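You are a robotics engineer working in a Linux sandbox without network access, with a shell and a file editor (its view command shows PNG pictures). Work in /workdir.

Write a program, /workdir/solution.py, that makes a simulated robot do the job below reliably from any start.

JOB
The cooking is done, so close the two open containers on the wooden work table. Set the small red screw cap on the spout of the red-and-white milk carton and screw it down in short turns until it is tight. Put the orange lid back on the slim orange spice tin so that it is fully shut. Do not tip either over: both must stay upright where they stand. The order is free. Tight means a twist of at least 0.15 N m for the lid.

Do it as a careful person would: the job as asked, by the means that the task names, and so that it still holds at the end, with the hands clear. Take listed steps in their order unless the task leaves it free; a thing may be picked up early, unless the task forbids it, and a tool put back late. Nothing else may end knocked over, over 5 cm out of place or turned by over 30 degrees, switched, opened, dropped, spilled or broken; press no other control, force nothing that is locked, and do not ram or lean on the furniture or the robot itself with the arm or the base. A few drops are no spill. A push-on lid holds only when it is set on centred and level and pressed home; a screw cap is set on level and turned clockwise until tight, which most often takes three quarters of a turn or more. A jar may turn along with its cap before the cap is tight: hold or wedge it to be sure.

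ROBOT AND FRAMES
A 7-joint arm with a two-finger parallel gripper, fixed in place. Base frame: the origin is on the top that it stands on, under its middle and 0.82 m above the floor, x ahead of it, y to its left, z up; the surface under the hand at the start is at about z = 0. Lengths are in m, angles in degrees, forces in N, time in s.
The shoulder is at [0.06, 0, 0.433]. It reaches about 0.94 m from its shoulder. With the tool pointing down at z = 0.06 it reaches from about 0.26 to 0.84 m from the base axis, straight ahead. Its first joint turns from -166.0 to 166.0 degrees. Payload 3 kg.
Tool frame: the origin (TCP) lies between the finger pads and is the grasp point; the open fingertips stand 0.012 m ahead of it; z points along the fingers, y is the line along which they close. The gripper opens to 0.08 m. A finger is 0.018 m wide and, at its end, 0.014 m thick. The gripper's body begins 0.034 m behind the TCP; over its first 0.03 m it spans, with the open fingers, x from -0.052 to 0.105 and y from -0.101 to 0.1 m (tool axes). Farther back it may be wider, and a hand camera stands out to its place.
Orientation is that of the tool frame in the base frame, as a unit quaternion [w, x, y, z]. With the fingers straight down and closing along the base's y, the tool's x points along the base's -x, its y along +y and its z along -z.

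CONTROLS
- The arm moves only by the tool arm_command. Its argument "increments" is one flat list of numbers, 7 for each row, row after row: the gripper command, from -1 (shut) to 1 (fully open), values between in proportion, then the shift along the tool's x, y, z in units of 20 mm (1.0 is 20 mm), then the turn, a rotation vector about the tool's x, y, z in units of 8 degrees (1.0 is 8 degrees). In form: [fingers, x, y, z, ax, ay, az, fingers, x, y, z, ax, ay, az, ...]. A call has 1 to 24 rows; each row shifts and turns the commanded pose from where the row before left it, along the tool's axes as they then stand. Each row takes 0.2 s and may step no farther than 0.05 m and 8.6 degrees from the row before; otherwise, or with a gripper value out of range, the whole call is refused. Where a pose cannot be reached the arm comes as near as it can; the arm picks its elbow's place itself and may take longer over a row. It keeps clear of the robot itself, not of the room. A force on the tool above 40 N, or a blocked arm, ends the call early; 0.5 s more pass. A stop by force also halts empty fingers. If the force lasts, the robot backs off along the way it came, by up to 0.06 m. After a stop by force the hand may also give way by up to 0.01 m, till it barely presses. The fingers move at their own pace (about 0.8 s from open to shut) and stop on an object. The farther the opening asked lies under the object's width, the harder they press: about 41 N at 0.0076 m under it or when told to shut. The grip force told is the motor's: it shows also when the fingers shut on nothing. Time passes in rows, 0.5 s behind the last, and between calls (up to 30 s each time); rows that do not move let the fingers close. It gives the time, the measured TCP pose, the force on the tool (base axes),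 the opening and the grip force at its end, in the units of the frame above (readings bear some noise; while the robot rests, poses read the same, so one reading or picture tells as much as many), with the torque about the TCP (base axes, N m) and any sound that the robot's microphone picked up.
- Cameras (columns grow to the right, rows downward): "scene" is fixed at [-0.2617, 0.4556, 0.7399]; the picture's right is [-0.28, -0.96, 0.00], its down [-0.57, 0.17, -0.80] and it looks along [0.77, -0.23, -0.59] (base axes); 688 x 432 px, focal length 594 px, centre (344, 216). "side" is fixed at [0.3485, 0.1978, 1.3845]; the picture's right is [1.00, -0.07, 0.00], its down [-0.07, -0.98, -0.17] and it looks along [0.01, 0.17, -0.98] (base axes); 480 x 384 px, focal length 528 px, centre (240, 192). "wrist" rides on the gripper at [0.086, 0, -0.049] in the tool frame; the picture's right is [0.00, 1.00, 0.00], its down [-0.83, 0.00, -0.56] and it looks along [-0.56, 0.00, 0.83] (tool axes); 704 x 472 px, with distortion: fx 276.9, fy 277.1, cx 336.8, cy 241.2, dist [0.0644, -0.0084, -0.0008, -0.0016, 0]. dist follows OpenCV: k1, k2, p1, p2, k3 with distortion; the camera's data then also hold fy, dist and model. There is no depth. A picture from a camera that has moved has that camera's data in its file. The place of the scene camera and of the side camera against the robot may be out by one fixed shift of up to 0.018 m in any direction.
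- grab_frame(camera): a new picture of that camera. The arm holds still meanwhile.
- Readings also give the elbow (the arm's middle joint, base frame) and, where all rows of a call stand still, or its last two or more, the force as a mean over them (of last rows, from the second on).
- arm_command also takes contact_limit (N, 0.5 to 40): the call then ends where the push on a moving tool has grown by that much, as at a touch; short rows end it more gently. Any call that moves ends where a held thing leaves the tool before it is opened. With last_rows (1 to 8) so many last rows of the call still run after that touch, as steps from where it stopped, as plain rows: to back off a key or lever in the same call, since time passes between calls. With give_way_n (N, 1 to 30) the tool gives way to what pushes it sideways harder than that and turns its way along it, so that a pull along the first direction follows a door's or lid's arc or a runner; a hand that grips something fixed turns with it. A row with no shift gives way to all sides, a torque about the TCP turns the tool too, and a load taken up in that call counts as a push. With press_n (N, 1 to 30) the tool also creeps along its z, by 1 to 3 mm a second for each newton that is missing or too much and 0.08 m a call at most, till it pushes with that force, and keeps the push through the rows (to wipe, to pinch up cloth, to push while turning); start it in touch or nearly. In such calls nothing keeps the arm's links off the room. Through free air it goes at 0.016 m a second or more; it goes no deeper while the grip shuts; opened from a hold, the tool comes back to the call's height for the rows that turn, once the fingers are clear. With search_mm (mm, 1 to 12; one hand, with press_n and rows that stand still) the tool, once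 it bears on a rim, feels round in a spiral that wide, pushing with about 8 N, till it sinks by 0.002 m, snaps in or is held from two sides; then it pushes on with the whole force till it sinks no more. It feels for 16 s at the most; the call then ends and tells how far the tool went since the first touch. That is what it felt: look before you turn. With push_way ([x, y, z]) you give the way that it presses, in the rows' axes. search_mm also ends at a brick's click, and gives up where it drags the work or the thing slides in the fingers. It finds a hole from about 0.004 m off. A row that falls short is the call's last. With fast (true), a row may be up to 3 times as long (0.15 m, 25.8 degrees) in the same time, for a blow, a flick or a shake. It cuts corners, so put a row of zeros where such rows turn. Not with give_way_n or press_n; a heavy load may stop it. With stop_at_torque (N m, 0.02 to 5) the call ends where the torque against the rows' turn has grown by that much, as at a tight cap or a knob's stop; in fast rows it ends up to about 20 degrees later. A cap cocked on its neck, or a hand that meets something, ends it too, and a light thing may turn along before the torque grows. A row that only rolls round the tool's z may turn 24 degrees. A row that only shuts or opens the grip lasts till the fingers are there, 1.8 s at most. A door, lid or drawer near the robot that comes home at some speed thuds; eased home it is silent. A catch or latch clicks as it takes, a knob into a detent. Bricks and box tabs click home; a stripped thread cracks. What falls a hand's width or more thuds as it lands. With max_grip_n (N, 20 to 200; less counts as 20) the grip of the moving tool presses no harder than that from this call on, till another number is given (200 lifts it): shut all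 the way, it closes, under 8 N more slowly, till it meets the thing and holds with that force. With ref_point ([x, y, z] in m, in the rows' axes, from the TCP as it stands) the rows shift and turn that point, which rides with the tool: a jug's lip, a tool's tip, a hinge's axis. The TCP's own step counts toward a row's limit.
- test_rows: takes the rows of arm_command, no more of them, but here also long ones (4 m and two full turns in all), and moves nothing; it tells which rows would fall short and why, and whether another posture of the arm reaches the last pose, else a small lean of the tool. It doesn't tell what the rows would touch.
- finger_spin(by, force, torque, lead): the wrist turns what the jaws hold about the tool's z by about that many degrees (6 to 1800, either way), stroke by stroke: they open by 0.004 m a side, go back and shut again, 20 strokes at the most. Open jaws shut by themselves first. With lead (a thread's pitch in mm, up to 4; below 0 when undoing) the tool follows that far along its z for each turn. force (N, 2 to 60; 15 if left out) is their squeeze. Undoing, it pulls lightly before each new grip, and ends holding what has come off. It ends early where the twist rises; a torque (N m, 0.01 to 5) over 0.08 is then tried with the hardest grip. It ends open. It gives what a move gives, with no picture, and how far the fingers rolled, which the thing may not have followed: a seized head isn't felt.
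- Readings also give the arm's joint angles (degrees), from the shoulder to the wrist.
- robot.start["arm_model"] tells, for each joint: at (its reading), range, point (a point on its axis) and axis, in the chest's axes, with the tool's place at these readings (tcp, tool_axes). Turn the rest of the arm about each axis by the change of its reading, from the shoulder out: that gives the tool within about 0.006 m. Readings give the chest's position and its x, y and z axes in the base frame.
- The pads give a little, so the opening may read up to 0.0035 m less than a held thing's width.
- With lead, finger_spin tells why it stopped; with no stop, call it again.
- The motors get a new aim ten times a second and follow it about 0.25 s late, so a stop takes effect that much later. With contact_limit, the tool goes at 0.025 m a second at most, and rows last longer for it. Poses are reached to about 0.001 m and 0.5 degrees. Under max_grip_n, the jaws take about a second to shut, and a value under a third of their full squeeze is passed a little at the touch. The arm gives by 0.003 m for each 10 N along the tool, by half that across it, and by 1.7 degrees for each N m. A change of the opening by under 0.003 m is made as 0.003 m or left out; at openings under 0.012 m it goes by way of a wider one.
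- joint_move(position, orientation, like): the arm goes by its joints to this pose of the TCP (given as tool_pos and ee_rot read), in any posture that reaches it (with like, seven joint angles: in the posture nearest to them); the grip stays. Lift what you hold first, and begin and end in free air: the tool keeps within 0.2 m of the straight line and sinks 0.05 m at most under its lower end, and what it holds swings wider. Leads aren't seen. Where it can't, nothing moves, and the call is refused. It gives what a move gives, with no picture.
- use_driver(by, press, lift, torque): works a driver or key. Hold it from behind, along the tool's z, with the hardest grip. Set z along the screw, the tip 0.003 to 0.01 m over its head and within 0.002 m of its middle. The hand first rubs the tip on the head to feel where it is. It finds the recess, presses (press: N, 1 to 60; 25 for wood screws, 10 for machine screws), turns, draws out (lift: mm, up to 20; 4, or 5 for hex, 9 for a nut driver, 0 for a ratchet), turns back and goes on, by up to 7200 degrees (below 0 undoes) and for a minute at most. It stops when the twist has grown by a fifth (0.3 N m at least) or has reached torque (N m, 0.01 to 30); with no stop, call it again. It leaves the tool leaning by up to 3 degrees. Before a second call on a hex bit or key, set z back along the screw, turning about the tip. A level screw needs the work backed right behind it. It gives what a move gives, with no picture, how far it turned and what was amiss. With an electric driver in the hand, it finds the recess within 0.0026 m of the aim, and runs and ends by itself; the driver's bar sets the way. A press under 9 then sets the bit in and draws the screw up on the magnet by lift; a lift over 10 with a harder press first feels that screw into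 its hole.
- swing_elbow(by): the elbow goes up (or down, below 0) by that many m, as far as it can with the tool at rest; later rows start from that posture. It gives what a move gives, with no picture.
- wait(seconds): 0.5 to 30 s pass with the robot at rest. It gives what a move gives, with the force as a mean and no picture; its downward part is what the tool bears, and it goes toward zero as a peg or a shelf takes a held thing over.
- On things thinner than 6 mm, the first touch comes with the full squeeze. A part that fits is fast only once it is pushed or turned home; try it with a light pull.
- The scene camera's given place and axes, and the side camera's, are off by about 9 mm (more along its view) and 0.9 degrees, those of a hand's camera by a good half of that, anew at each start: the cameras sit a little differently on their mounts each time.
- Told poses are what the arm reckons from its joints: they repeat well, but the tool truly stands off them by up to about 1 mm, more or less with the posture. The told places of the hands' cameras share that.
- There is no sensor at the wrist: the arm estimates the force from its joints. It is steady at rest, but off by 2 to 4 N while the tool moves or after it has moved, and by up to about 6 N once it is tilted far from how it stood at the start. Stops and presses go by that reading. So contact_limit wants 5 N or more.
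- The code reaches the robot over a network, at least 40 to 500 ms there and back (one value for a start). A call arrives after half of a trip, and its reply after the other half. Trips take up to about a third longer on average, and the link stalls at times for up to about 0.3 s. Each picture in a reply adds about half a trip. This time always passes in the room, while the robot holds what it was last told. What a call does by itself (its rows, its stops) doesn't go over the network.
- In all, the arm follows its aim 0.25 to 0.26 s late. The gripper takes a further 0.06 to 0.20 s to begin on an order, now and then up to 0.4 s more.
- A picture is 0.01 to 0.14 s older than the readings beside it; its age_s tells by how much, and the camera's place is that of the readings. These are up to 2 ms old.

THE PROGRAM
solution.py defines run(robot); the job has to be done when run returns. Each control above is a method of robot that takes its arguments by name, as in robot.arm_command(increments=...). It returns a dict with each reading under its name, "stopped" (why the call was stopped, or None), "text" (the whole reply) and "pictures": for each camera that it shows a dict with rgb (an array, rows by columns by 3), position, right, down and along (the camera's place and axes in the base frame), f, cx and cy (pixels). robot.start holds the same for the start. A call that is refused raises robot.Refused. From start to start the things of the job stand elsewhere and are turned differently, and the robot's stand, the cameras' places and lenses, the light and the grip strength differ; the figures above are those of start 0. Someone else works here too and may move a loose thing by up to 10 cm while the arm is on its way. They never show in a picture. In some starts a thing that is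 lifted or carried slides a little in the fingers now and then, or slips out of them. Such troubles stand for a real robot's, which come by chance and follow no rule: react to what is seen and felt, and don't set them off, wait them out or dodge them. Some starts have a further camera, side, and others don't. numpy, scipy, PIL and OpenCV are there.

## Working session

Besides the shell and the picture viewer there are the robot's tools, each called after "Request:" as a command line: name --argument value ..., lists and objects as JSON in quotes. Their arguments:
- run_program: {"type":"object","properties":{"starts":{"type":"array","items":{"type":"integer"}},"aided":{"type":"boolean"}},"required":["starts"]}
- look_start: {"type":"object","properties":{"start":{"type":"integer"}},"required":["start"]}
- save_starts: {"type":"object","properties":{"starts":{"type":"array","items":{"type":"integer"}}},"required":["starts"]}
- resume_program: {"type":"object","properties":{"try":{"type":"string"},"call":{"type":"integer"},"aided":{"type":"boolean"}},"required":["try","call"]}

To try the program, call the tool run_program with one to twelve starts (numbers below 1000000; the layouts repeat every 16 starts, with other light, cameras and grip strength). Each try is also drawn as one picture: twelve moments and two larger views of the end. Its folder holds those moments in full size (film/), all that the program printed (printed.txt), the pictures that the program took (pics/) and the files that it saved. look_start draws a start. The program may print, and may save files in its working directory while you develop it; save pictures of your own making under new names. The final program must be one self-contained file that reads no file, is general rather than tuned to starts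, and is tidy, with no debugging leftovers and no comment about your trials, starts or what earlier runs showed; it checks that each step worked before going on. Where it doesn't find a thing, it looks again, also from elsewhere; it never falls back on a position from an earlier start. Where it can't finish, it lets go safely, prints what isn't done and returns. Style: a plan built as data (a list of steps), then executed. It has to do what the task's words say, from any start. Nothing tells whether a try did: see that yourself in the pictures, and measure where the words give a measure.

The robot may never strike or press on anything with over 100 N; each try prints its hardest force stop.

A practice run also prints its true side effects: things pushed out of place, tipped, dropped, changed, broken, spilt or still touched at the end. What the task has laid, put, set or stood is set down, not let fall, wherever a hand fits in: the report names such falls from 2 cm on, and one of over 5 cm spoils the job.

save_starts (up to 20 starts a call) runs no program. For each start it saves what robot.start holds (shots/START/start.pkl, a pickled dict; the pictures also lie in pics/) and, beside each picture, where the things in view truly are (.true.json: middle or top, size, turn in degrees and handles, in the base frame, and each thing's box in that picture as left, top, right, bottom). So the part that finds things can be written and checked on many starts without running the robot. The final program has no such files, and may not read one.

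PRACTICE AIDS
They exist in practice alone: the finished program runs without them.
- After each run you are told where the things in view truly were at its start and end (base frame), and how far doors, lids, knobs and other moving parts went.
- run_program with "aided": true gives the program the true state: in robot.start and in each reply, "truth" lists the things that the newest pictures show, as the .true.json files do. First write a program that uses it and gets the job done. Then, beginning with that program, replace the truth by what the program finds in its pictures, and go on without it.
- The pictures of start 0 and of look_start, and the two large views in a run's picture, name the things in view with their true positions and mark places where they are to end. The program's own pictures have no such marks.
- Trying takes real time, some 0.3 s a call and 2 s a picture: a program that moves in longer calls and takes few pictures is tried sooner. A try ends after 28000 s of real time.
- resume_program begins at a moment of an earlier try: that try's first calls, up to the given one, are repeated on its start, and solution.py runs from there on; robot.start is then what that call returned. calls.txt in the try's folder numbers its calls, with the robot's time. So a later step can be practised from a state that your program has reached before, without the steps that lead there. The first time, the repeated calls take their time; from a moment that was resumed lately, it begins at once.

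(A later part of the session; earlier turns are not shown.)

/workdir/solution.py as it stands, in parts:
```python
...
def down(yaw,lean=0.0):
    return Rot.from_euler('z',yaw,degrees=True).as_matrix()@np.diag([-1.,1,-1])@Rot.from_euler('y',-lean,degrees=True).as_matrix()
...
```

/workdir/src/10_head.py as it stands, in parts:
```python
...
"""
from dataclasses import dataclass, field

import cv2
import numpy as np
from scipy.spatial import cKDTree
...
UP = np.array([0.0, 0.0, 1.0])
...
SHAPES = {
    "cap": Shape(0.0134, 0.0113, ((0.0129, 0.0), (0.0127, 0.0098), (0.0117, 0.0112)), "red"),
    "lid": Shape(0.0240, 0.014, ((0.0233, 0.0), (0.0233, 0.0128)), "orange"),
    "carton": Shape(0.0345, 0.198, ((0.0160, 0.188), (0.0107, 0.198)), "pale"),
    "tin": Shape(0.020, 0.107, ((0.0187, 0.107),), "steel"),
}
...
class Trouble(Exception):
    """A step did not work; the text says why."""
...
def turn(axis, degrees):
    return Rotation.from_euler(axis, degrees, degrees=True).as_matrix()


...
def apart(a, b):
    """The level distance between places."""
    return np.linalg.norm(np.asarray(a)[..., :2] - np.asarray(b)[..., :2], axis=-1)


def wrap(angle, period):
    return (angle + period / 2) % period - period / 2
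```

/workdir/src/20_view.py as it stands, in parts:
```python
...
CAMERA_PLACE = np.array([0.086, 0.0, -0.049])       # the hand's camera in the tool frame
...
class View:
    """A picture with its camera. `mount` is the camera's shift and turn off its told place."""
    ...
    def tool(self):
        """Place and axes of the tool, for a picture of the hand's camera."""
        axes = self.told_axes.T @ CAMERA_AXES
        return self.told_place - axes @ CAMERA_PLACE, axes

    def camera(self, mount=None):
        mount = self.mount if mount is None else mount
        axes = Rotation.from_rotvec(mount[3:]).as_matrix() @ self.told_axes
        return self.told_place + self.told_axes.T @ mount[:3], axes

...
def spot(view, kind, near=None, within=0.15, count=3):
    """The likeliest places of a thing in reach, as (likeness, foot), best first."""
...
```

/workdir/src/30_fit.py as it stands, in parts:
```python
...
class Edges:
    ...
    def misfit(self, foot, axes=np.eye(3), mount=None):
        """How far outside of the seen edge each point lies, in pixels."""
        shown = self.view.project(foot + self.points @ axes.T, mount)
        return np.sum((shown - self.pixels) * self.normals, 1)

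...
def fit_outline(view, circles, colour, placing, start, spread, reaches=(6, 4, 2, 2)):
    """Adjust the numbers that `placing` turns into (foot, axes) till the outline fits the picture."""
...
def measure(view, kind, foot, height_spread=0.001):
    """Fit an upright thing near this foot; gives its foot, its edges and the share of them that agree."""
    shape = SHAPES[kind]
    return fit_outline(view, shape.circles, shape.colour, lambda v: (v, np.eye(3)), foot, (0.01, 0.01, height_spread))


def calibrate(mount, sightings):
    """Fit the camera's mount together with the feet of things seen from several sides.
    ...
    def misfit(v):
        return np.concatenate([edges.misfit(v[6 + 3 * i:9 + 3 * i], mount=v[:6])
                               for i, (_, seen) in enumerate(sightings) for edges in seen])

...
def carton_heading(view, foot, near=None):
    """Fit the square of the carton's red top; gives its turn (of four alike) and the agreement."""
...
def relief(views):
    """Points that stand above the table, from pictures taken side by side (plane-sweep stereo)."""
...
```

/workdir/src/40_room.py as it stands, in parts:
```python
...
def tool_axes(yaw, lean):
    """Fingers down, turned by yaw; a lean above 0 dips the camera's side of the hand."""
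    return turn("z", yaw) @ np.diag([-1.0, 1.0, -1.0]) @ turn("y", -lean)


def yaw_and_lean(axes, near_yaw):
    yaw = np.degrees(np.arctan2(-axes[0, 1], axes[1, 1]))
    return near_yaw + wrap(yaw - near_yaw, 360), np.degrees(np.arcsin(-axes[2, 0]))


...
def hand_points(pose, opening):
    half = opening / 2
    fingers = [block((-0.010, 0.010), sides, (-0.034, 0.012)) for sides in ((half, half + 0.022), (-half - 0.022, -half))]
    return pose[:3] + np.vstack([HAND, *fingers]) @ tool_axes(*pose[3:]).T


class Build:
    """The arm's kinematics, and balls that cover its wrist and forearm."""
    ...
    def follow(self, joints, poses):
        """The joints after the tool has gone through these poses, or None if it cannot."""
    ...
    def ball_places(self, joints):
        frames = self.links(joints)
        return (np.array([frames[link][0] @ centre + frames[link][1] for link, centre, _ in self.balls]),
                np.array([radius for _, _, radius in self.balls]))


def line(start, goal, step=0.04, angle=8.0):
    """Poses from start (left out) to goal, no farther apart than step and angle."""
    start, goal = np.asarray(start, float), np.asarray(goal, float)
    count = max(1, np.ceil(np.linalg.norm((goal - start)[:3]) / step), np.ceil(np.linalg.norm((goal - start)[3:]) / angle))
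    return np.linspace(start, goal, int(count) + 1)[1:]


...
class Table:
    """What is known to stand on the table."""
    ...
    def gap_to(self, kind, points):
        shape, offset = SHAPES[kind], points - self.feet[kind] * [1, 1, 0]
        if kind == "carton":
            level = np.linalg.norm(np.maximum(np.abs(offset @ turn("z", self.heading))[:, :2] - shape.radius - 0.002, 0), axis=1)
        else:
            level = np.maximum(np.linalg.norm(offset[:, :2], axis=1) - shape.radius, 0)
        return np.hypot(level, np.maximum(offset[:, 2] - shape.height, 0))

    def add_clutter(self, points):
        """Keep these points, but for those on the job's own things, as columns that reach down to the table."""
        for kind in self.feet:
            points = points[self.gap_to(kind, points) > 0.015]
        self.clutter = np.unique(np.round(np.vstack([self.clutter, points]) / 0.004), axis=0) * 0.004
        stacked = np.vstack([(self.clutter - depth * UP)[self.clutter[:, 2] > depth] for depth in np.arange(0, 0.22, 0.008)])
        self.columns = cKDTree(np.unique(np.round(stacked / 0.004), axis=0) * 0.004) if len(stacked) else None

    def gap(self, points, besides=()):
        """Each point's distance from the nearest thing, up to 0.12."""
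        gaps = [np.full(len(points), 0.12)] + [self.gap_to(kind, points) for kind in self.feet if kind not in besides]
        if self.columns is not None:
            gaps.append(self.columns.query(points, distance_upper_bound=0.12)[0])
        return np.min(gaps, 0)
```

View /workdir/start0/pics/000_scene.png

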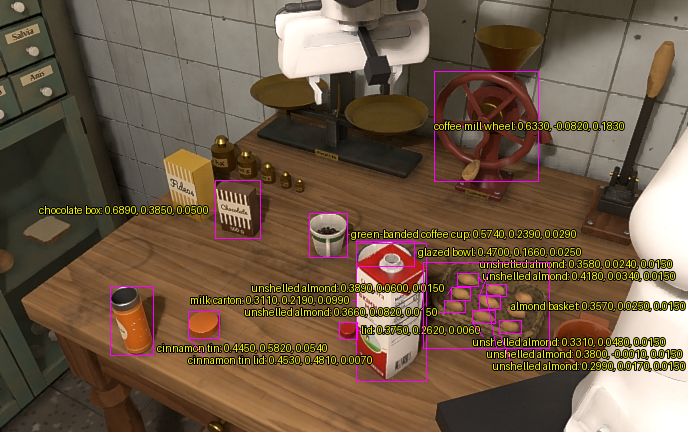

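View /workdir/start0/pics/000_wrist.png

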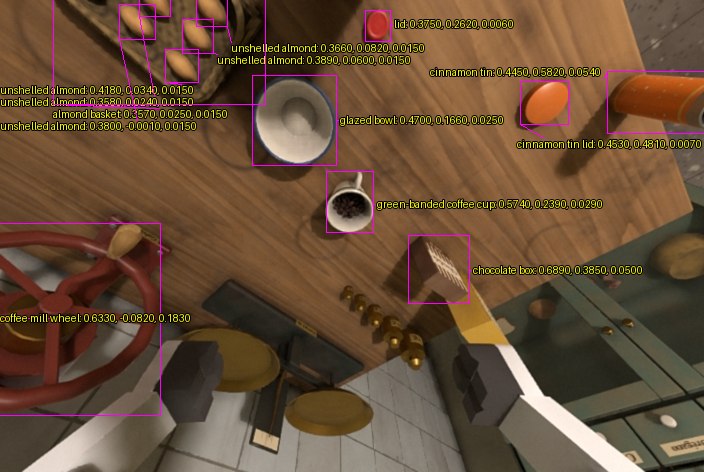

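```bash
cd /workdir && cat > src/50_arm.py <<'EOF'


# ---------------------------------------------------------------- moving

TRAVEL = 0.27       # the tool crosses the table at this height or above
TOUCH = 6.0         # a push of this size counts as a touch


def raised(pose, by):
    return pose + np.array([0.0, 0.0, by, 0.0, 0.0])


def azimuth(place):
    return np.degrees(np.arctan2(place[1], place[0]))


def yaws_at(place):
    """The yaws that the wrist's range allows over a place."""
    return azimuth(place) + np.arange(-100.0, 191.0, 10.0)


class Arm:
    """Sends the tool through poses of the base frame. Each look corrects its idea of where the tool is."""

    def __init__(self, robot):
        self.robot, self.build, self.reading = robot, Build(robot.start), robot.start
        self.opening, self.mount, self.sounds = 0.08, np.zeros(6), []
        self.look()

    def look(self):
        view = View(self.robot.grab_frame(camera="wrist")["pictures"]["wrist"], self.mount)
        joints = self.reading["joint angles"]
        place, self.axes = view.tool()
        self.pose = np.r_[place, yaw_and_lean(self.axes, joints[0] + joints[2] - joints[6])]
        return view

    def send(self, poses, **options):
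        """Go through the poses, one row each; False if the arm stopped on its way."""
        for first in range(0, len(poses), 24):
            rows = []
            for pose in poses[first:first + 24]:
                axes = tool_axes(*pose[3:])
                rows += [self.opening / 0.04 - 1, *((pose - self.pose)[:3] @ self.axes / 0.02),
                         *(Rotation.from_matrix(self.axes.T @ axes).as_rotvec(degrees=True) / 8)]
                self.pose, self.axes = pose, axes
            self.reading = self.robot.arm_command(increments=[float(x) for x in rows], **options)
            self.sounds.append(str(self.reading.get("heard", "")))
            if self.reading["stopped"] or np.linalg.norm(self.reading["tool_pos"] - self.pose[:3]) > 0.012:
                say("   stopped:", self.reading["stopped"], self.reading["tool_pos"], self.pose, self.reading["wrist_force"]) #D
                self.look()
                return False
        return True

    def go(self, goal, step=0.04, **options):
        if not self.send(line(self.pose, goal, step), **options):
            raise Trouble(f"the arm did not get there: {self.reading['stopped'] or 'out of reach'}")

    def corners(self, goal):
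        """The way to a pose: up, across and down."""
        height = max(self.pose[2], goal[2], TRAVEL)
        return [raised(pose, height - pose[2]) for pose in (self.pose, goal) if height - pose[2] > 0.003] + [goal]

    def travel(self, goal):
        for corner in self.corners(goal):
            self.go(corner, 0.025 if min(corner[2], self.pose[2]) < TRAVEL - 0.01 else 0.04)

    def joints_after(self, goal, *further):
        """The joints after travelling to a pose and on through further ones; None where out of reach."""
        stops = [self.pose, *self.corners(goal), *further]
        return self.build.follow(self.reading["joint angles"],
                                 np.vstack([line(a, b, 0.06, 15.0) for a, b in zip(stops, stops[1:])]))

    def settle(self, goal):
        """Come to a pose nearby as exactly as the arm can."""
        for _ in range(5):
            self.go(goal, 0.01)
            view = self.look()
            if apart(self.pose, goal) < 0.0003:
                break
        return view

    def lower_onto(self, goal, highest):
        """Go down to a pose slowly, or till something is touched no higher than `highest` above it."""
        for _ in range(3):
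            if self.send(line(self.pose, goal, 0.0007), contact_limit=TOUCH) or self.pose[2] < goal[2] + highest:
                break
        return self.look()

    def bear(self, force, goal):
        """Press straight down while the tool turns and shifts sideways to a pose."""
        goal = raised(goal, self.pose[2] - goal[2])
        self.go_on = self.send([*line(self.pose, goal, angle=5.0), goal, goal, goal], #D
                  press_n=force, push_way=[float(x) for x in -self.axes[2]]) #D
        if not self.go_on: #D
            raise Trouble(f"pressing was stopped: {self.reading['stopped']}")
        return self.look()

    def grip(self, opening):
        self.opening = opening
        self.send([self.pose], max_grip_n=200)
        return self.reading["gripper_width"]
EOF
python - <<'EOF'
import re
s=open('/workdir/src/50_arm.py').read()
s=s.replace('''        self.go_on = self.send([*line(self.pose, goal, angle=5.0), goal, goal, goal], #D
                  press_n=force, push_way=[float(x) for x in -self.axes[2]]) #D
        if not self.go_on: #D
''','''        poses = [*line(self.pose, goal, angle=5.0), goal, goal, goal]
        if not self.send(poses, press_n=force, push_way=[float(x) for x in -self.axes[2]]):
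''')
open('/workdir/src/50_arm.py','w').write(s)
s=open('/workdir/src/40_room.py').read()
s=s.replace('''        for kind in self.feet:
            points = points[self.gap_to(kind, points) > 0.015]
        self.clutter = np.unique(np.round(np.vstack([self.clutter, points]) / 0.004), axis=0) * 0.004
''','''        points = np.vstack([self.clutter, points])
        for kind in self.feet:
            points = points[self.gap_to(kind, points) > 0.015]
        self.clutter = np.unique(np.round(points / 0.004), axis=0) * 0.004
''')
s+='''
    def hides(self, foot, view):
        """Whether the carton or the tin stands between the camera and this place."""
        sight = np.linspace(foot + 0.007 * UP, view.camera()[0], 60)
        return any(self.gap_to(kind, sight).min() == 0 for kind in ("carton", "tin") if kind in self.feet)
'''
open('/workdir/src/40_room.py','w').write(s)
s=open('/workdir/src/20_view.py').read()
s+='''

def likely_places(views, kind):
    """Places where the pictures show such a thing, first those that several of them agree on."""
    found = [spot(view, kind) for view in views]

    def support(sighting):
        return sighting[0] + sum(max([score for score, foot in each if apart(foot, sighting[1]) < 0.06], default=0.0)
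                                 for each in found)

    places = []
    for score, foot in sorted(sum(found, []), key=support, reverse=True):
        if score > 0.25 and all(apart(foot, place) > 0.08 for place in places):
            places.append(foot)
    return places[:3]
'''
open('/workdir/src/20_view.py','w').write(s)
EOF
cat > src/60_job.py <<'EOF'


# ---------------------------------------------------------------- the job

class Stage(IntEnum):
    """How far a part has come."""
    UNKNOWN = 0
    CAMERA_READY = 1
    LOOSE = 2
    HELD = 3
    SET_ON = 4
    HOME = 5
    CHECKED = 6


@dataclass(frozen=True)
class Closure:
    """A part's container, and the heights of the part's underside on it."""
    container: str
    set_on: float
    home: float


CLOSURES = {"cap": Closure("carton", 0.194, 0.191), "lid": Closure("tin", 0.097, 0.096)}
LEANS = (0.0, 8.0, -8.0, 14.0, -14.0, 20.0, 25.0)
AMPLE_ROOM, LEAST_ROOM = 0.02, 0.003
STROKE = 100.0                          # the hand's turn with one grip on the cap
LIGHT_PRESS, FIRM_PRESS = 8.0, 22.0     # on the cap; under the firm one, the table holds the carton with 0.25 N m
NUDGES = ((0, 0), (0, 0), (1, 0), (-1, 0), (2, 0), (-2, 0), (0, 1), (0, -1))    # in mm, along the tool's x and y


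def grasp(kind, lean, lift=0.0015):
    """A hold: the part's foot in the tool's axes, and the lean at which the part is level.

    The fingers point at the part's middle and end `lift` above its underside.
    """
    middle, axes, angle = SHAPES[kind].height / 2, tool_axes(0.0, lean), np.radians(abs(lean))
    above = lift + 0.012 * np.cos(angle) + 0.009 * np.sin(angle) - middle
    return np.r_[above / np.cos(angle) * UP - middle * axes[2], lean]


def pose_for(hold, foot, yaw):
    """The pose at which a part in this hold is level and has its foot at a place."""
    return np.r_[foot - tool_axes(yaw, hold[3]) @ hold[:3], yaw, hold[3]]


def wide_for(kind):
    return 2 * SHAPES[kind].radius + 0.018


def fit_hold(view, kind, hold):
    """Fit the outline of the part between the fingers; gives its hold and the agreement."""
    place, axes = view.tool()
    shape = SHAPES[kind]
    hold, _, agreement = fit_outline(
        view, shape.circles, shape.colour, lambda v: (place + axes @ v[:3], axes @ tool_axes(0.0, v[3]).T),
        hold, (0.003, 0.001, 0.003, 6.0), (14, 7, 4, 2, 2))
    return hold, agreement


class Job:
    def __init__(self, robot):
        self.robot, self.arm, self.table = robot, Arm(robot), Table()
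        self.first_views = [View(picture) for picture in robot.start["pictures"].values()]
        self.stage = dict.fromkeys(CLOSURES, Stage.UNKNOWN)
        self.calibrated = False
        self.hold = None            # of the part in the fingers
        self.hold_bias = None       # what a fit of its outline is off by
        self.pick_pose = None

    # ------------------------------------------------------------ finding

    def look_down_on(self, place, height, side_steps=()):
        """Pictures from straight above a place, and from steps to the side; none where out of reach."""
        for yaw in sorted(yaws_at(place)[1:-1], key=lambda y: abs(y - self.arm.pose[3])):
            tcp = place - tool_axes(yaw, -20.0) @ CAMERA_PLACE
            poses = [np.r_[(tcp + turn("z", yaw) @ step)[:2], height, yaw, -20.0] for step in ((0, 0, 0), *side_steps)]
            if self.arm.joints_after(*poses) is not None:
                views = []
                for pose in poses:
                    self.arm.travel(pose)
                    views.append(self.arm.look())
                return views
        return []

    def note(self, view):
        """Update the places of the things that a look from above shows, and tell which these are."""
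        seen = []
        for part, closure in CLOSURES.items():
            seen += [closure.container] * (self.stage[part] < Stage.SET_ON and self.recognise(view, closure.container))
        for part in CLOSURES:
            seen += [part] * (self.stage[part] < Stage.HELD and self.recognise(view, part))
        return seen

    def recognise(self, view, kind):
        for score, guess in spot(view, kind):
            foot, _, agreement = measure(view, kind, guess, 0.001 if self.calibrated else 0.005)
            say("   recognise", kind, round(score, 2), foot, round(agreement, 2), err(kind, foot)) #D
            if score > 0.4 and agreement > 0.55 and not (kind in CLOSURES and self.table.hides(foot, view)):
                self.table.feet[kind] = foot
                if kind == "carton":
                    self.table.heading = carton_heading(view, foot)[0]
                return True
        return False

    def guesses(self, kind):
        """Where to look for a thing: where it last was, then where it shows from afar."""
        if kind in self.table.feet:
            yield self.table.feet[kind]
        yield from likely_places(self.first_views, kind)
        for bearing in (35.0, 0.0, 70.0, -35.0):
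            outlook = np.r_[turn("z", bearing) @ [0.42, 0.0, 0.48], bearing, -10.0]
            if self.arm.joints_after(outlook) is not None:
                self.arm.travel(outlook)
                fixed = [View(self.robot.grab_frame(camera=name)["pictures"][name])
                         for name in self.robot.start["pictures"] if name != "wrist"]
                yield from likely_places([self.arm.look(), *fixed], kind)

    def find(self, kind):
        for place in self.guesses(kind):
            say("  look for", kind, "at", place) #D
            if any(kind in self.note(view) for view in self.look_down_on(place, 0.36)):
                return self.table.feet[kind]
        self.table.feet.pop(kind, None)
        raise Trouble(f"the {kind} is nowhere to be seen")

    def survey(self, kind):
        """Find a thing and map what stands around it."""
        for _ in range(3):
            foot = self.find(kind)
            views = self.look_down_on(foot, 0.30, ((0, 0.04, 0), (0.04, 0, 0)))
            if views and kind in self.note(views[-1]) and apart(foot, self.table.feet[kind]) < 0.01:
                self.table.add_clutter(relief(views))
                return self.table.feet[kind]
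        raise Trouble(f"the {kind} does not stay in its place")

    def measure_close(self, view, kind):
        """Measure a thing that should be right under the hand."""
        foot, _, agreement = measure(view, kind, self.table.feet[kind])
        say("   close", kind, foot, round(agreement, 2), err(kind, foot), "tool", self.arm.pose) #D
        if agreement < 0.45 or apart(foot, self.table.feet[kind]) > 0.005:
            raise Trouble(f"the {kind} is no longer where it was")
        self.table.feet[kind] = foot
        return foot

    def calibrate_camera(self, _):
        """Look at the carton's spout from all round, to learn how the hand's camera sits."""
        if self.calibrated:
            return
        foot, seen = self.find("carton"), []
        self.arm.opening = 0.08
        yaws = sorted(azimuth(foot) + np.array([-75.0, 5.0, 85.0, 165.0]), reverse=self.arm.pose[3] > azimuth(foot) + 45)
        for yaw in yaws:
            pose = np.r_[foot[:2], TRAVEL - 0.01, yaw, 0.0]
            if self.arm.joints_after(pose) is not None:
                self.arm.go(pose) if seen else self.arm.travel(pose)
                view = self.arm.look()
                fits = [measure(view, "carton", guess, 0.005) for _, guess in spot(view, "carton", foot, 0.03, 1)]
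                seen += [edges for _, edges, agreement in fits if agreement > 0.5]
        if len(seen) < 3:
            raise Trouble("the spout did not show from enough sides")
        mount, (foot,) = calibrate(self.arm.mount, [(foot, seen)])
        misfits = [np.median(np.abs(edges.misfit(foot, mount=mount))) for edges in seen]
        say("   calibrated", mount[:3] * 1000, np.degrees(mount[3:]), np.array(misfits), foot, err("carton", foot)) #D
        if max(misfits) > 1.2:
            raise Trouble("the looks at the spout do not agree")
        self.arm.mount, self.table.feet, self.calibrated = mount, {"carton": foot}, True

    def find_container(self, kind):
        self.survey(CLOSURES[kind].container)

    # ------------------------------------------------------------ choosing

    def best_yaw(self, kind, hold, foot, besides, sweep=0.0):
        """The yaw that leaves most room for hand and arm, with a part in this hold at this place.

        From there the hand must be able to turn clockwise by `sweep`. Gives (room, yaw).
        """
        middle, choices = azimuth(foot) + 45 + sweep / 2, []
        for yaw in yaws_at(foot)[int(np.ceil(sweep / 10)):]:
            poses = [pose_for(hold, foot, yaw - by) for by in np.arange(0.0, sweep + 1, 25.0)]
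            room = min(self.table.gap(hand_points(pose, wide_for(kind)), besides).min() for pose in poses)
            choices.append((min(room, AMPLE_ROOM), 1e-5 * abs(yaw - middle), poses))
        best = (-1.0, 0.0, middle)
        for room, cost, poses in sorted(choices, key=lambda choice: choice[1] - choice[0]):
            if room - cost <= best[0] - best[1]:
                break
            joints = self.arm.joints_after(*poses)
            if joints is not None:
                centres, radii = self.arm.build.ball_places(joints)
                room = min(room, np.min(self.table.gap(centres) - radii))
                if room - cost > best[0] - best[1]:
                    best = (room, cost, poses[0][3])
        return best[0], best[2]

    def yaw_to_set_on(self, kind, hold):
        container = CLOSURES[kind].container
        seat = self.table.feet[container] + CLOSURES[kind].home * UP
        return self.best_yaw(kind, hold, seat, (kind, container), STROKE if kind == "cap" else 0.0)

    def choose_grasp(self, kind):
        """The hold and the yaw for picking a part up that leave room both there and at its container."""
        choices = []
        for lean in LEANS:
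            hold = grasp(kind, lean)
            room, yaw = self.best_yaw(kind, hold, self.table.feet[kind], (kind,))
            if room >= LEAST_ROOM:
                room = min(room, self.yaw_to_set_on(kind, hold)[0])
            say("   lean", lean, "room", round(room, 4), "yaw", round(yaw)) #D
            if room >= LEAST_ROOM:
                choices.append((room - 0.0003 * abs(lean), hold, yaw))
            if room >= AMPLE_ROOM:
                break
        if not choices:
            raise Trouble(f"there is no room for the hand at the {kind}")
        return max(choices, key=lambda choice: choice[0])[1:]

    # ------------------------------------------------------------ handling

    def holds(self, kind):
        return self.arm.opening == 0 and abs(self.arm.reading["gripper_width"] - 2 * SHAPES[kind].radius) < 0.004

    def held_foot(self):
        return self.arm.pose[:3] + self.arm.axes @ self.hold[:3]

    def take(self, kind):
        width = self.arm.grip(0.0)
        say("   grip", width, self.arm.reading["gripper_force"]) #D
        if not self.holds(kind):
            raise Trouble(f"the fingers shut to {width:.3f} m, not on the {kind}")

    def let_go(self, kind):
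        self.arm.grip(wide_for(kind))
        self.hold = None

    def pick_up(self, kind):
        arm, foot = self.arm, self.survey(kind)
        hold, yaw = self.choose_grasp(kind)
        say("  grasp", hold, yaw) #D
        arm.opening = wide_for(kind)
        arm.travel(raised(pose_for(hold, foot, yaw), TRAVEL))
        for height in (0.12, 0.06, 0.022):
            arm.go(raised(pose_for(hold, foot, yaw), height), 0.02)
            foot = self.measure_close(arm.look(), kind)
        self.pick_pose = pose_for(hold, foot * [1, 1, 0], yaw)
        arm.go(self.pick_pose, 0.004, contact_limit=TOUCH + 2)
        self.measure_close(arm.look(), kind)
        self.take(kind)
        view = arm.look()
        self.hold = np.r_[(foot - arm.pose[:3]) @ arm.axes * [1, 0, 1], arm.pose[4]]
        fitted, agreement = fit_hold(view, kind, self.hold)
        self.hold_bias = fitted - self.hold
        say("   hold", self.hold * [1e3, 1e3, 1e3, 1], "bias", self.hold_bias * [1e3, 1e3, 1e3, 1], agreement, true_hold(kind, view)) #D
        del self.table.feet[kind]
        self.stage[kind] = Stage.HELD
        arm.go(raised(arm.pose, TRAVEL - arm.pose[2]), 0.02)
        self.follow_hold(arm.look(), kind)

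    def follow_hold(self, view, kind):
        """See whether the part has slid in the fingers, and where it is now."""
        fitted, agreement = fit_hold(view, kind, self.hold + self.hold_bias)
        say("   in hand", (fitted - self.hold_bias) * [1e3, 1e3, 1e3, 1], round(agreement, 2), true_hold(kind, view)) #D
        if not self.holds(kind):
            raise Trouble(f"the {kind} has slipped out")
        slide = fitted - self.hold_bias - self.hold
        if agreement > 0.4 and (np.linalg.norm(slide[:3]) > 0.001 or abs(slide[3]) > 3.0):
            self.hold = self.hold + slide * [1, 0, 1, 1]

    def set_on(self, kind):
        arm, closure = self.arm, CLOSURES[kind]
        rim = SHAPES[closure.container].height
        foot = self.survey(closure.container)
        self.follow_hold(arm.look(), kind)
        room, yaw = self.yaw_to_set_on(kind, self.hold)
        say("  set on: room", room, "yaw", yaw) #D
        if room < LEAST_ROOM:
            raise Trouble(f"there is no room for the hand at the {closure.container}", Stage.LOOSE)
        arm.travel(pose_for(self.hold, foot + (rim + 0.035) * UP, yaw))
        for nudge in NUDGES:
            view = arm.look()
            self.follow_hold(view, kind)
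            foot = self.measure_close(view, closure.container) + turn("z", yaw) @ np.r_[nudge, 0] / 1000
            hold = self.hold
            self.follow_hold(arm.settle(pose_for(hold, foot + (rim + 0.004) * UP, yaw)), kind)
            if self.hold is hold:
                arm.lower_onto(raised(arm.pose, closure.set_on - rim - 0.005), rim - closure.set_on + 0.003)
                say("   lowered", self.held_foot() - foot, arm.reading["wrist_force"], seat_error(kind)) #D
                if (self.held_foot() - foot)[2] < closure.set_on + 0.002:
                    return
            arm.go(pose_for(self.hold, foot + (rim + 0.035) * UP, yaw), 0.01)
        raise Trouble(f"the {kind} does not go onto the {closure.container}", Stage.LOOSE)

    # ------------------------------------------------------------ closing

    def carton_turn(self, view):
        """How far the carton has turned since it was last seen."""
        heading, agreement = carton_heading(view, self.table.feet["carton"], self.table.heading)
        if agreement < 0.3:
            heading, agreement = carton_heading(view, self.table.feet["carton"])
        change = wrap(heading - self.table.heading, 90.0)
        self.table.heading += change
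        say("      heading", round(self.table.heading, 1), round(agreement, 2), "tool", self.arm.pose, self.arm.reading["wrist_force"], self.arm.reading["torque"][2], seat_error("cap")) #D
        if agreement < 0.2:
            raise Trouble("the carton's top is not where it was")
        return change

    def grip_cap_afresh(self, underside):
        """Take the cap on the spout from straight above, with a whole stroke ahead."""
        arm, hold = self.arm, grasp("cap", 0.0, 0.003)
        foot = self.table.feet["carton"] + underside * UP
        if self.hold is not None:
            arm.bear(5.0, arm.pose)
            self.let_go("cap")
            arm.look()
        arm.opening = wide_for("cap")
        room, yaw = self.yaw_to_set_on("cap", hold)
        if room < LEAST_ROOM:
            raise Trouble("there is no room to turn the cap")
        arm.go(raised(arm.pose, 0.012))
        arm.go(raised(pose_for(hold, foot, yaw), 0.012))
        self.carton_turn(arm.settle(pose_for(hold, foot, yaw)))
        self.take("cap")
        self.hold = hold

    def screw_down(self, kind):
        """Turn the cap, while pressing the carton onto the table, till the carton turns along."""
        arm, closure, foot = self.arm, CLOSURES[kind], self.table.feet["carton"]
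        first_heading, turned = self.table.heading, 0.0
        left = STROKE if self.hold is not None else 0.0
        for press, step, needed in ((LIGHT_PRESS, 20.0, 1), (FIRM_PRESS, 8.0, 2)):
            along = 0
            while along < needed:
                if turned > 1080:
                    raise Trouble("the cap turns and turns without getting tight")
                if left < step:
                    self.grip_cap_afresh(max(closure.home, closure.set_on - turned / 90000))
                    left = STROKE
                if left == STROKE:
                    yaw = arm.pose[3]
                    for force in (LIGHT_PRESS, (LIGHT_PRESS + press) / 2, press):
                        self.carton_turn(arm.bear(force, pose_for(self.hold, foot, yaw)))
                yaw, left = yaw - step, left - step
                followed = -self.carton_turn(arm.bear(press, pose_for(self.hold, foot, yaw)))
                turned += step - followed
                along = along + 1 if followed > (0.7 * step if press == FIRM_PRESS else 4.0) else 0
                say("    press", press, "turned", round(turned), "followed", round(followed, 1)) #D
            left = 0.0
        for force in (14.0, 5.0):
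            self.carton_turn(arm.bear(force, pose_for(self.hold, foot, yaw)))
        arm.go(raised(arm.pose, 0.001))
        arm.go(pose_for(self.hold, np.r_[foot[:2], self.held_foot()[2]], yaw + first_heading - self.table.heading))
        self.carton_turn(arm.look())
        self.let_go(kind)

    def press_home(self, kind):
        """Press the lid down till it snaps."""
        arm = self.arm
        arm.sounds, pose = arm.sounds[-2:], arm.pose
        for force in (6.0, 12.0, 16.0, 20.0, 24.0):
            arm.bear(force, pose)
            say("    press", force, arm.pose, arm.reading["wrist_force"], arm.sounds, seat_error(kind)) #D
            if any("snap" in sound for sound in arm.sounds):
                break
        else:
            raise Trouble("the lid does not snap on", Stage.HELD)
        arm.bear(5.0, pose)
        self.let_go(kind)

    def check_closed(self, kind):
        arm, closure, shape = self.arm, CLOSURES[kind], SHAPES[kind]
        arm.look()
        seat = self.table.feet[closure.container] + closure.home * UP
        view = arm.settle(raised(arm.pose, 0.015))
        foot, _, agreement = fit_outline(view, shape.circles, shape.colour, lambda v: (v, np.eye(3)), seat, (0.0005, 0.0005, 0.003))
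        say("   check", foot - seat, agreement, seat_error(kind)) #D

    def withdraw(self, kind):
        """Take the hand up and away; a part that it holds stays in it."""
        arm = self.arm
        if not self.holds(kind) or self.stage[kind] != Stage.HELD:
            if self.stage[kind] == Stage.HELD:
                self.stage[kind], self.table.feet[kind] = Stage.LOOSE, arm.pose[:3] * [1, 1, 0]
            if arm.opening == 0:
                self.let_go(kind)
        arm.look()
        arm.send(line(arm.pose, raised(arm.pose, max(0.0, TRAVEL + 0.03 - arm.pose[2])), 0.02))


# ---------------------------------------------------------------- the plan

@dataclass(frozen=True)
class Step:
    part: str
    task: str
    action: Callable
    gives: Stage


PLAN = [
    Step("cap", "calibrate the hand's camera", Job.calibrate_camera, Stage.CAMERA_READY),
    Step("cap", "find the carton", Job.find_container, Stage.LOOSE),
    Step("cap", "pick up the cap", Job.pick_up, Stage.HELD),
    Step("cap", "set the cap on the spout", Job.set_on, Stage.SET_ON),
    Step("cap", "screw the cap tight", Job.screw_down, Stage.HOME),
    Step("cap", "check the cap", Job.check_closed, Stage.CHECKED),
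    Step("lid", "calibrate the hand's camera", Job.calibrate_camera, Stage.CAMERA_READY),
    Step("lid", "find the tin", Job.find_container, Stage.LOOSE),
    Step("lid", "pick up the lid", Job.pick_up, Stage.HELD),
    Step("lid", "set the lid on the tin", Job.set_on, Stage.SET_ON),
    Step("lid", "press the lid home", Job.press_home, Stage.HOME),
    Step("lid", "check the lid", Job.check_closed, Stage.CHECKED),
]
ATTEMPTS = 4


def run(robot):
    job = Job(robot)
    for part in CLOSURES:
        for _ in range(ATTEMPTS):
            try:
                for step in PLAN:
                    if step.part == part and job.stage[part] < step.gives:
                        say("STEP", step.task, job.arm.reading["t"]) #D
                        step.action(job, part)
                        job.stage[part] = step.gives
            except (Trouble, robot.Refused) as trouble:
                print(f"Could not {step.task}: {trouble}")
            job.withdraw(part)
            if job.stage[part] == Stage.CHECKED:
                break
    undone = [step.task for step in PLAN if job.stage[step.part] < step.gives]
    print("Not done: " + "; ".join(undone) if undone else "Both containers are closed.")
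EOF
python - <<'EOF'
s=open('/workdir/src/10_head.py').read()
s=s.replace("from dataclasses import dataclass, field\n","from dataclasses import dataclass, field\nfrom enum import IntEnum\nfrom typing import Callable\n")
open('/workdir/src/10_head.py','w').write(s)
EOF
cat > dev/hook.py <<'EOF'


# ---- development only
import pickle, time, traceback
np.set_printoptions(precision=4, suppress=True, linewidth=200)
TRUTH = {}
NAMES = {'carton': 'milk carton', 'tin': 'cinnamon tin', 'cap': 'lid', 'lid': 'cinnamon tin lid'}
LOG = []
LINES = []
def say(*a):
    LINES.append('[%d] ' % len(LOG) + ' '.join(str(x) for x in a))
def err(kind, foot):
    t = TRUTH.get(NAMES[kind])
    return '' if t is None else 'err %s' % np.round((np.array(foot[:2]) - t['centre'][:2]) * 1000, 1)
def true_hold(kind, view):
    t = TRUTH.get(NAMES[kind])
    if t is None: return ''
    p, R = view.tool()
    return 'true mid %s tilt %s' % (np.round((np.array(t['centre']) - p) @ R * 1000, 1), t.get('tilt'))
def seat_error(kind):
    t, c = TRUTH.get(NAMES[kind]), TRUTH.get(NAMES[CLOSURES[kind].container])
    if t is None or c is None: return ''
    return 'part %s tilt %s cont %s yaw %s tilt %s rel %s' % (t['centre'], t.get('tilt'), c['centre'][:2], c['yaw'], c.get('tilt'), (t['yaw'] - c['yaw'] + 180) % 360 - 180)
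class Tap:
    def __init__(s, robot):
        s._r = robot; s.start = robot.start; s.Refused = robot.Refused; s._note(robot.start)
    def _note(s, rep):
        for t in rep.get('truth', []) or []: TRUTH[t['name']] = t
    def __getattr__(s, name):
        def call(**k):
            rep = getattr(s._r, name)(**k); s._note(rep)
            slim = {a: b for a, b in rep.items() if a != 'pictures'}
            slim['pictures'] = {c: {a: b for a, b in p.items() if a != 'rgb'} for c, p in rep.get('pictures', {}).items()}
            LOG.append((name, k, slim))
            if rep.get('heard'): say('   HEARD', rep['heard'])
            return rep
        return call
_run, _Job = run, Job
JOBS = []
class Job(_Job):
    def __init__(s, robot):
        _Job.__init__(s, robot); JOBS.append(s)
def run(robot):
    import builtins
    global print
    def print(*a):
        say('PRINT', *a); builtins.print(*a)
    t0 = time.process_time()
    try:
        _run(Tap(robot))
    except Exception:
        say(traceback.format_exc()); builtins.print(traceback.format_exc())
    finally:
        say('cpu', time.process_time() - t0)
        open('dbg.txt', 'w').write('\n'.join(LINES) + '\n')
        j = JOBS[-1] if JOBS else None
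        pickle.dump(dict(log=LOG, mount=j and j.arm.mount, clutter=j and j.table.clutter, feet=j and j.table.feet), open('log.pkl', 'wb'))
EOF
cat > build.sh <<'EOF'
#!/bin/bash
# build.sh dev | final
cd /workdir
if [ "$1" = final ]; then cat src/*.py | grep -v '#D$' > solution.py; else cat src/*.py dev/hook.py $2 > solution.py; fi
python -c "import ast;ast.parse(open('solution.py').read())" && wc -l solution.py
EOF
chmod +x build.sh; ./build.sh dev; python -c "import solution"
```

```text
1092 solution.py
```

Request:
run_program --starts '[5]' --aided true

```text
start 5: the program ran to its end; ended at 485 s after 580 calls; force stops 0; side effects: none; picture: runs/012_start5/film.png
truly, at the start (base frame, m): milk carton middle [0.197, 0.322, 0.099], turned -152.0 degrees; cinnamon tin middle [0.602, 0.488, 0.054], turned -18.0 degrees; glazed bowl middle [0.47, 0.166, 0.025], turned -42.0 degrees; lid middle [0.375, 0.262, 0.006], turned 135.0 degrees; green-banded coffee cup middle [0.574, 0.239, 0.029], turned 165.0 degrees; unshelled almond middle [0.366, 0.082, 0.015], turned -131.0 degrees; unshelled almond middle [0.389, 0.06, 0.015], turned -137.0 degrees; unshelled almond middle [0.418, 0.034, 0.015], turned -135.0 degrees; coffee mill wheel middle [0.633, -0.082, 0.183], turned to 0.0 degrees (shut 0.0, open 360.0); unshelled almond middle [0.331, 0.048, 0.015], turned -131.0 degrees; unshelled almond middle [0.358, 0.024, 0.015], turned -145.0 degrees; almond basket middle [0.357, 0.025, 0.015], turned -135.0 degrees; chocolate box middle [0.689, 0.385, 0.05], turned -127.0 degrees; unshelled almond middle [0.38, -0.001, 0.015], turned -131.0 degrees; cinnamon tin lid middle [0.453, 0.481, 0.007], turned 135.0 degrees; unshelled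 almond middle [0.299, 0.017, 0.015], turned -126.0 degrees
truly, at the end (base frame, m): milk carton middle [0.198, 0.319, 0.099], turned -151.0 degrees; cinnamon tin middle [0.602, 0.488, 0.054], turned -18.0 degrees; cinnamon tin lid middle [0.453, 0.481, 0.007], turned 135.0 degrees; chocolate box middle [0.689, 0.385, 0.05], turned -127.0 degrees; noodle box middle [0.781, 0.463, 0.06], turned -141.0 degrees; lid middle [0.198, 0.319, 0.196], turned -95.0 degrees; green-banded coffee cup middle [0.574, 0.239, 0.029], turned 165.0 degrees
truly, parts that move: coffee mill wheel turns from 0 (shut) to 360 (open) degrees: 0 at the start, 0 to 0 on the way, 0 at the end; left table drawer slides from 0 (shut) to 328 (open) mm: 0 at the start, 0 to 0 on the way, 0 at the end; right balance pan slides from -12 (shut) to 12 (open) mm: -0 at the start, -0 to -0 on the way, -0 at the end; almond cracker lever turns from 0 (shut) to 80 (open) degrees: -0 at the start, -0 to -0 on the way, -0 at the end; balance pointer turns from -5 (shut) to 5 (open) degrees: -0 at the start, -0 to -0 on the way, -0 at the end; left balance pan slides from -12 (shut) to 12 (open) mm: -0 at the start, -0 to -0 on the way, -0 at the end; citrus press lever turns from 0 (shut) to 80 (open) degrees: -0 at the start, -0 to -0 on the way, -0 at the end
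Could not find the carton: the arm did not get there: out of reach
Could not set the cap on the spout: ('the cap does not go onto the carton', <Stage.LOOSE: 2>)
Could not find the tin: the tin does not stay in its place
Could not find the tin: the tin does not stay in its place
Could not find the tin: the tin does not stay in its place
Could not find the tin: the tin does not stay in its place
Not done: find the tin; pick up the lid; set the lid on the tin; press the lid home; check the lid
```

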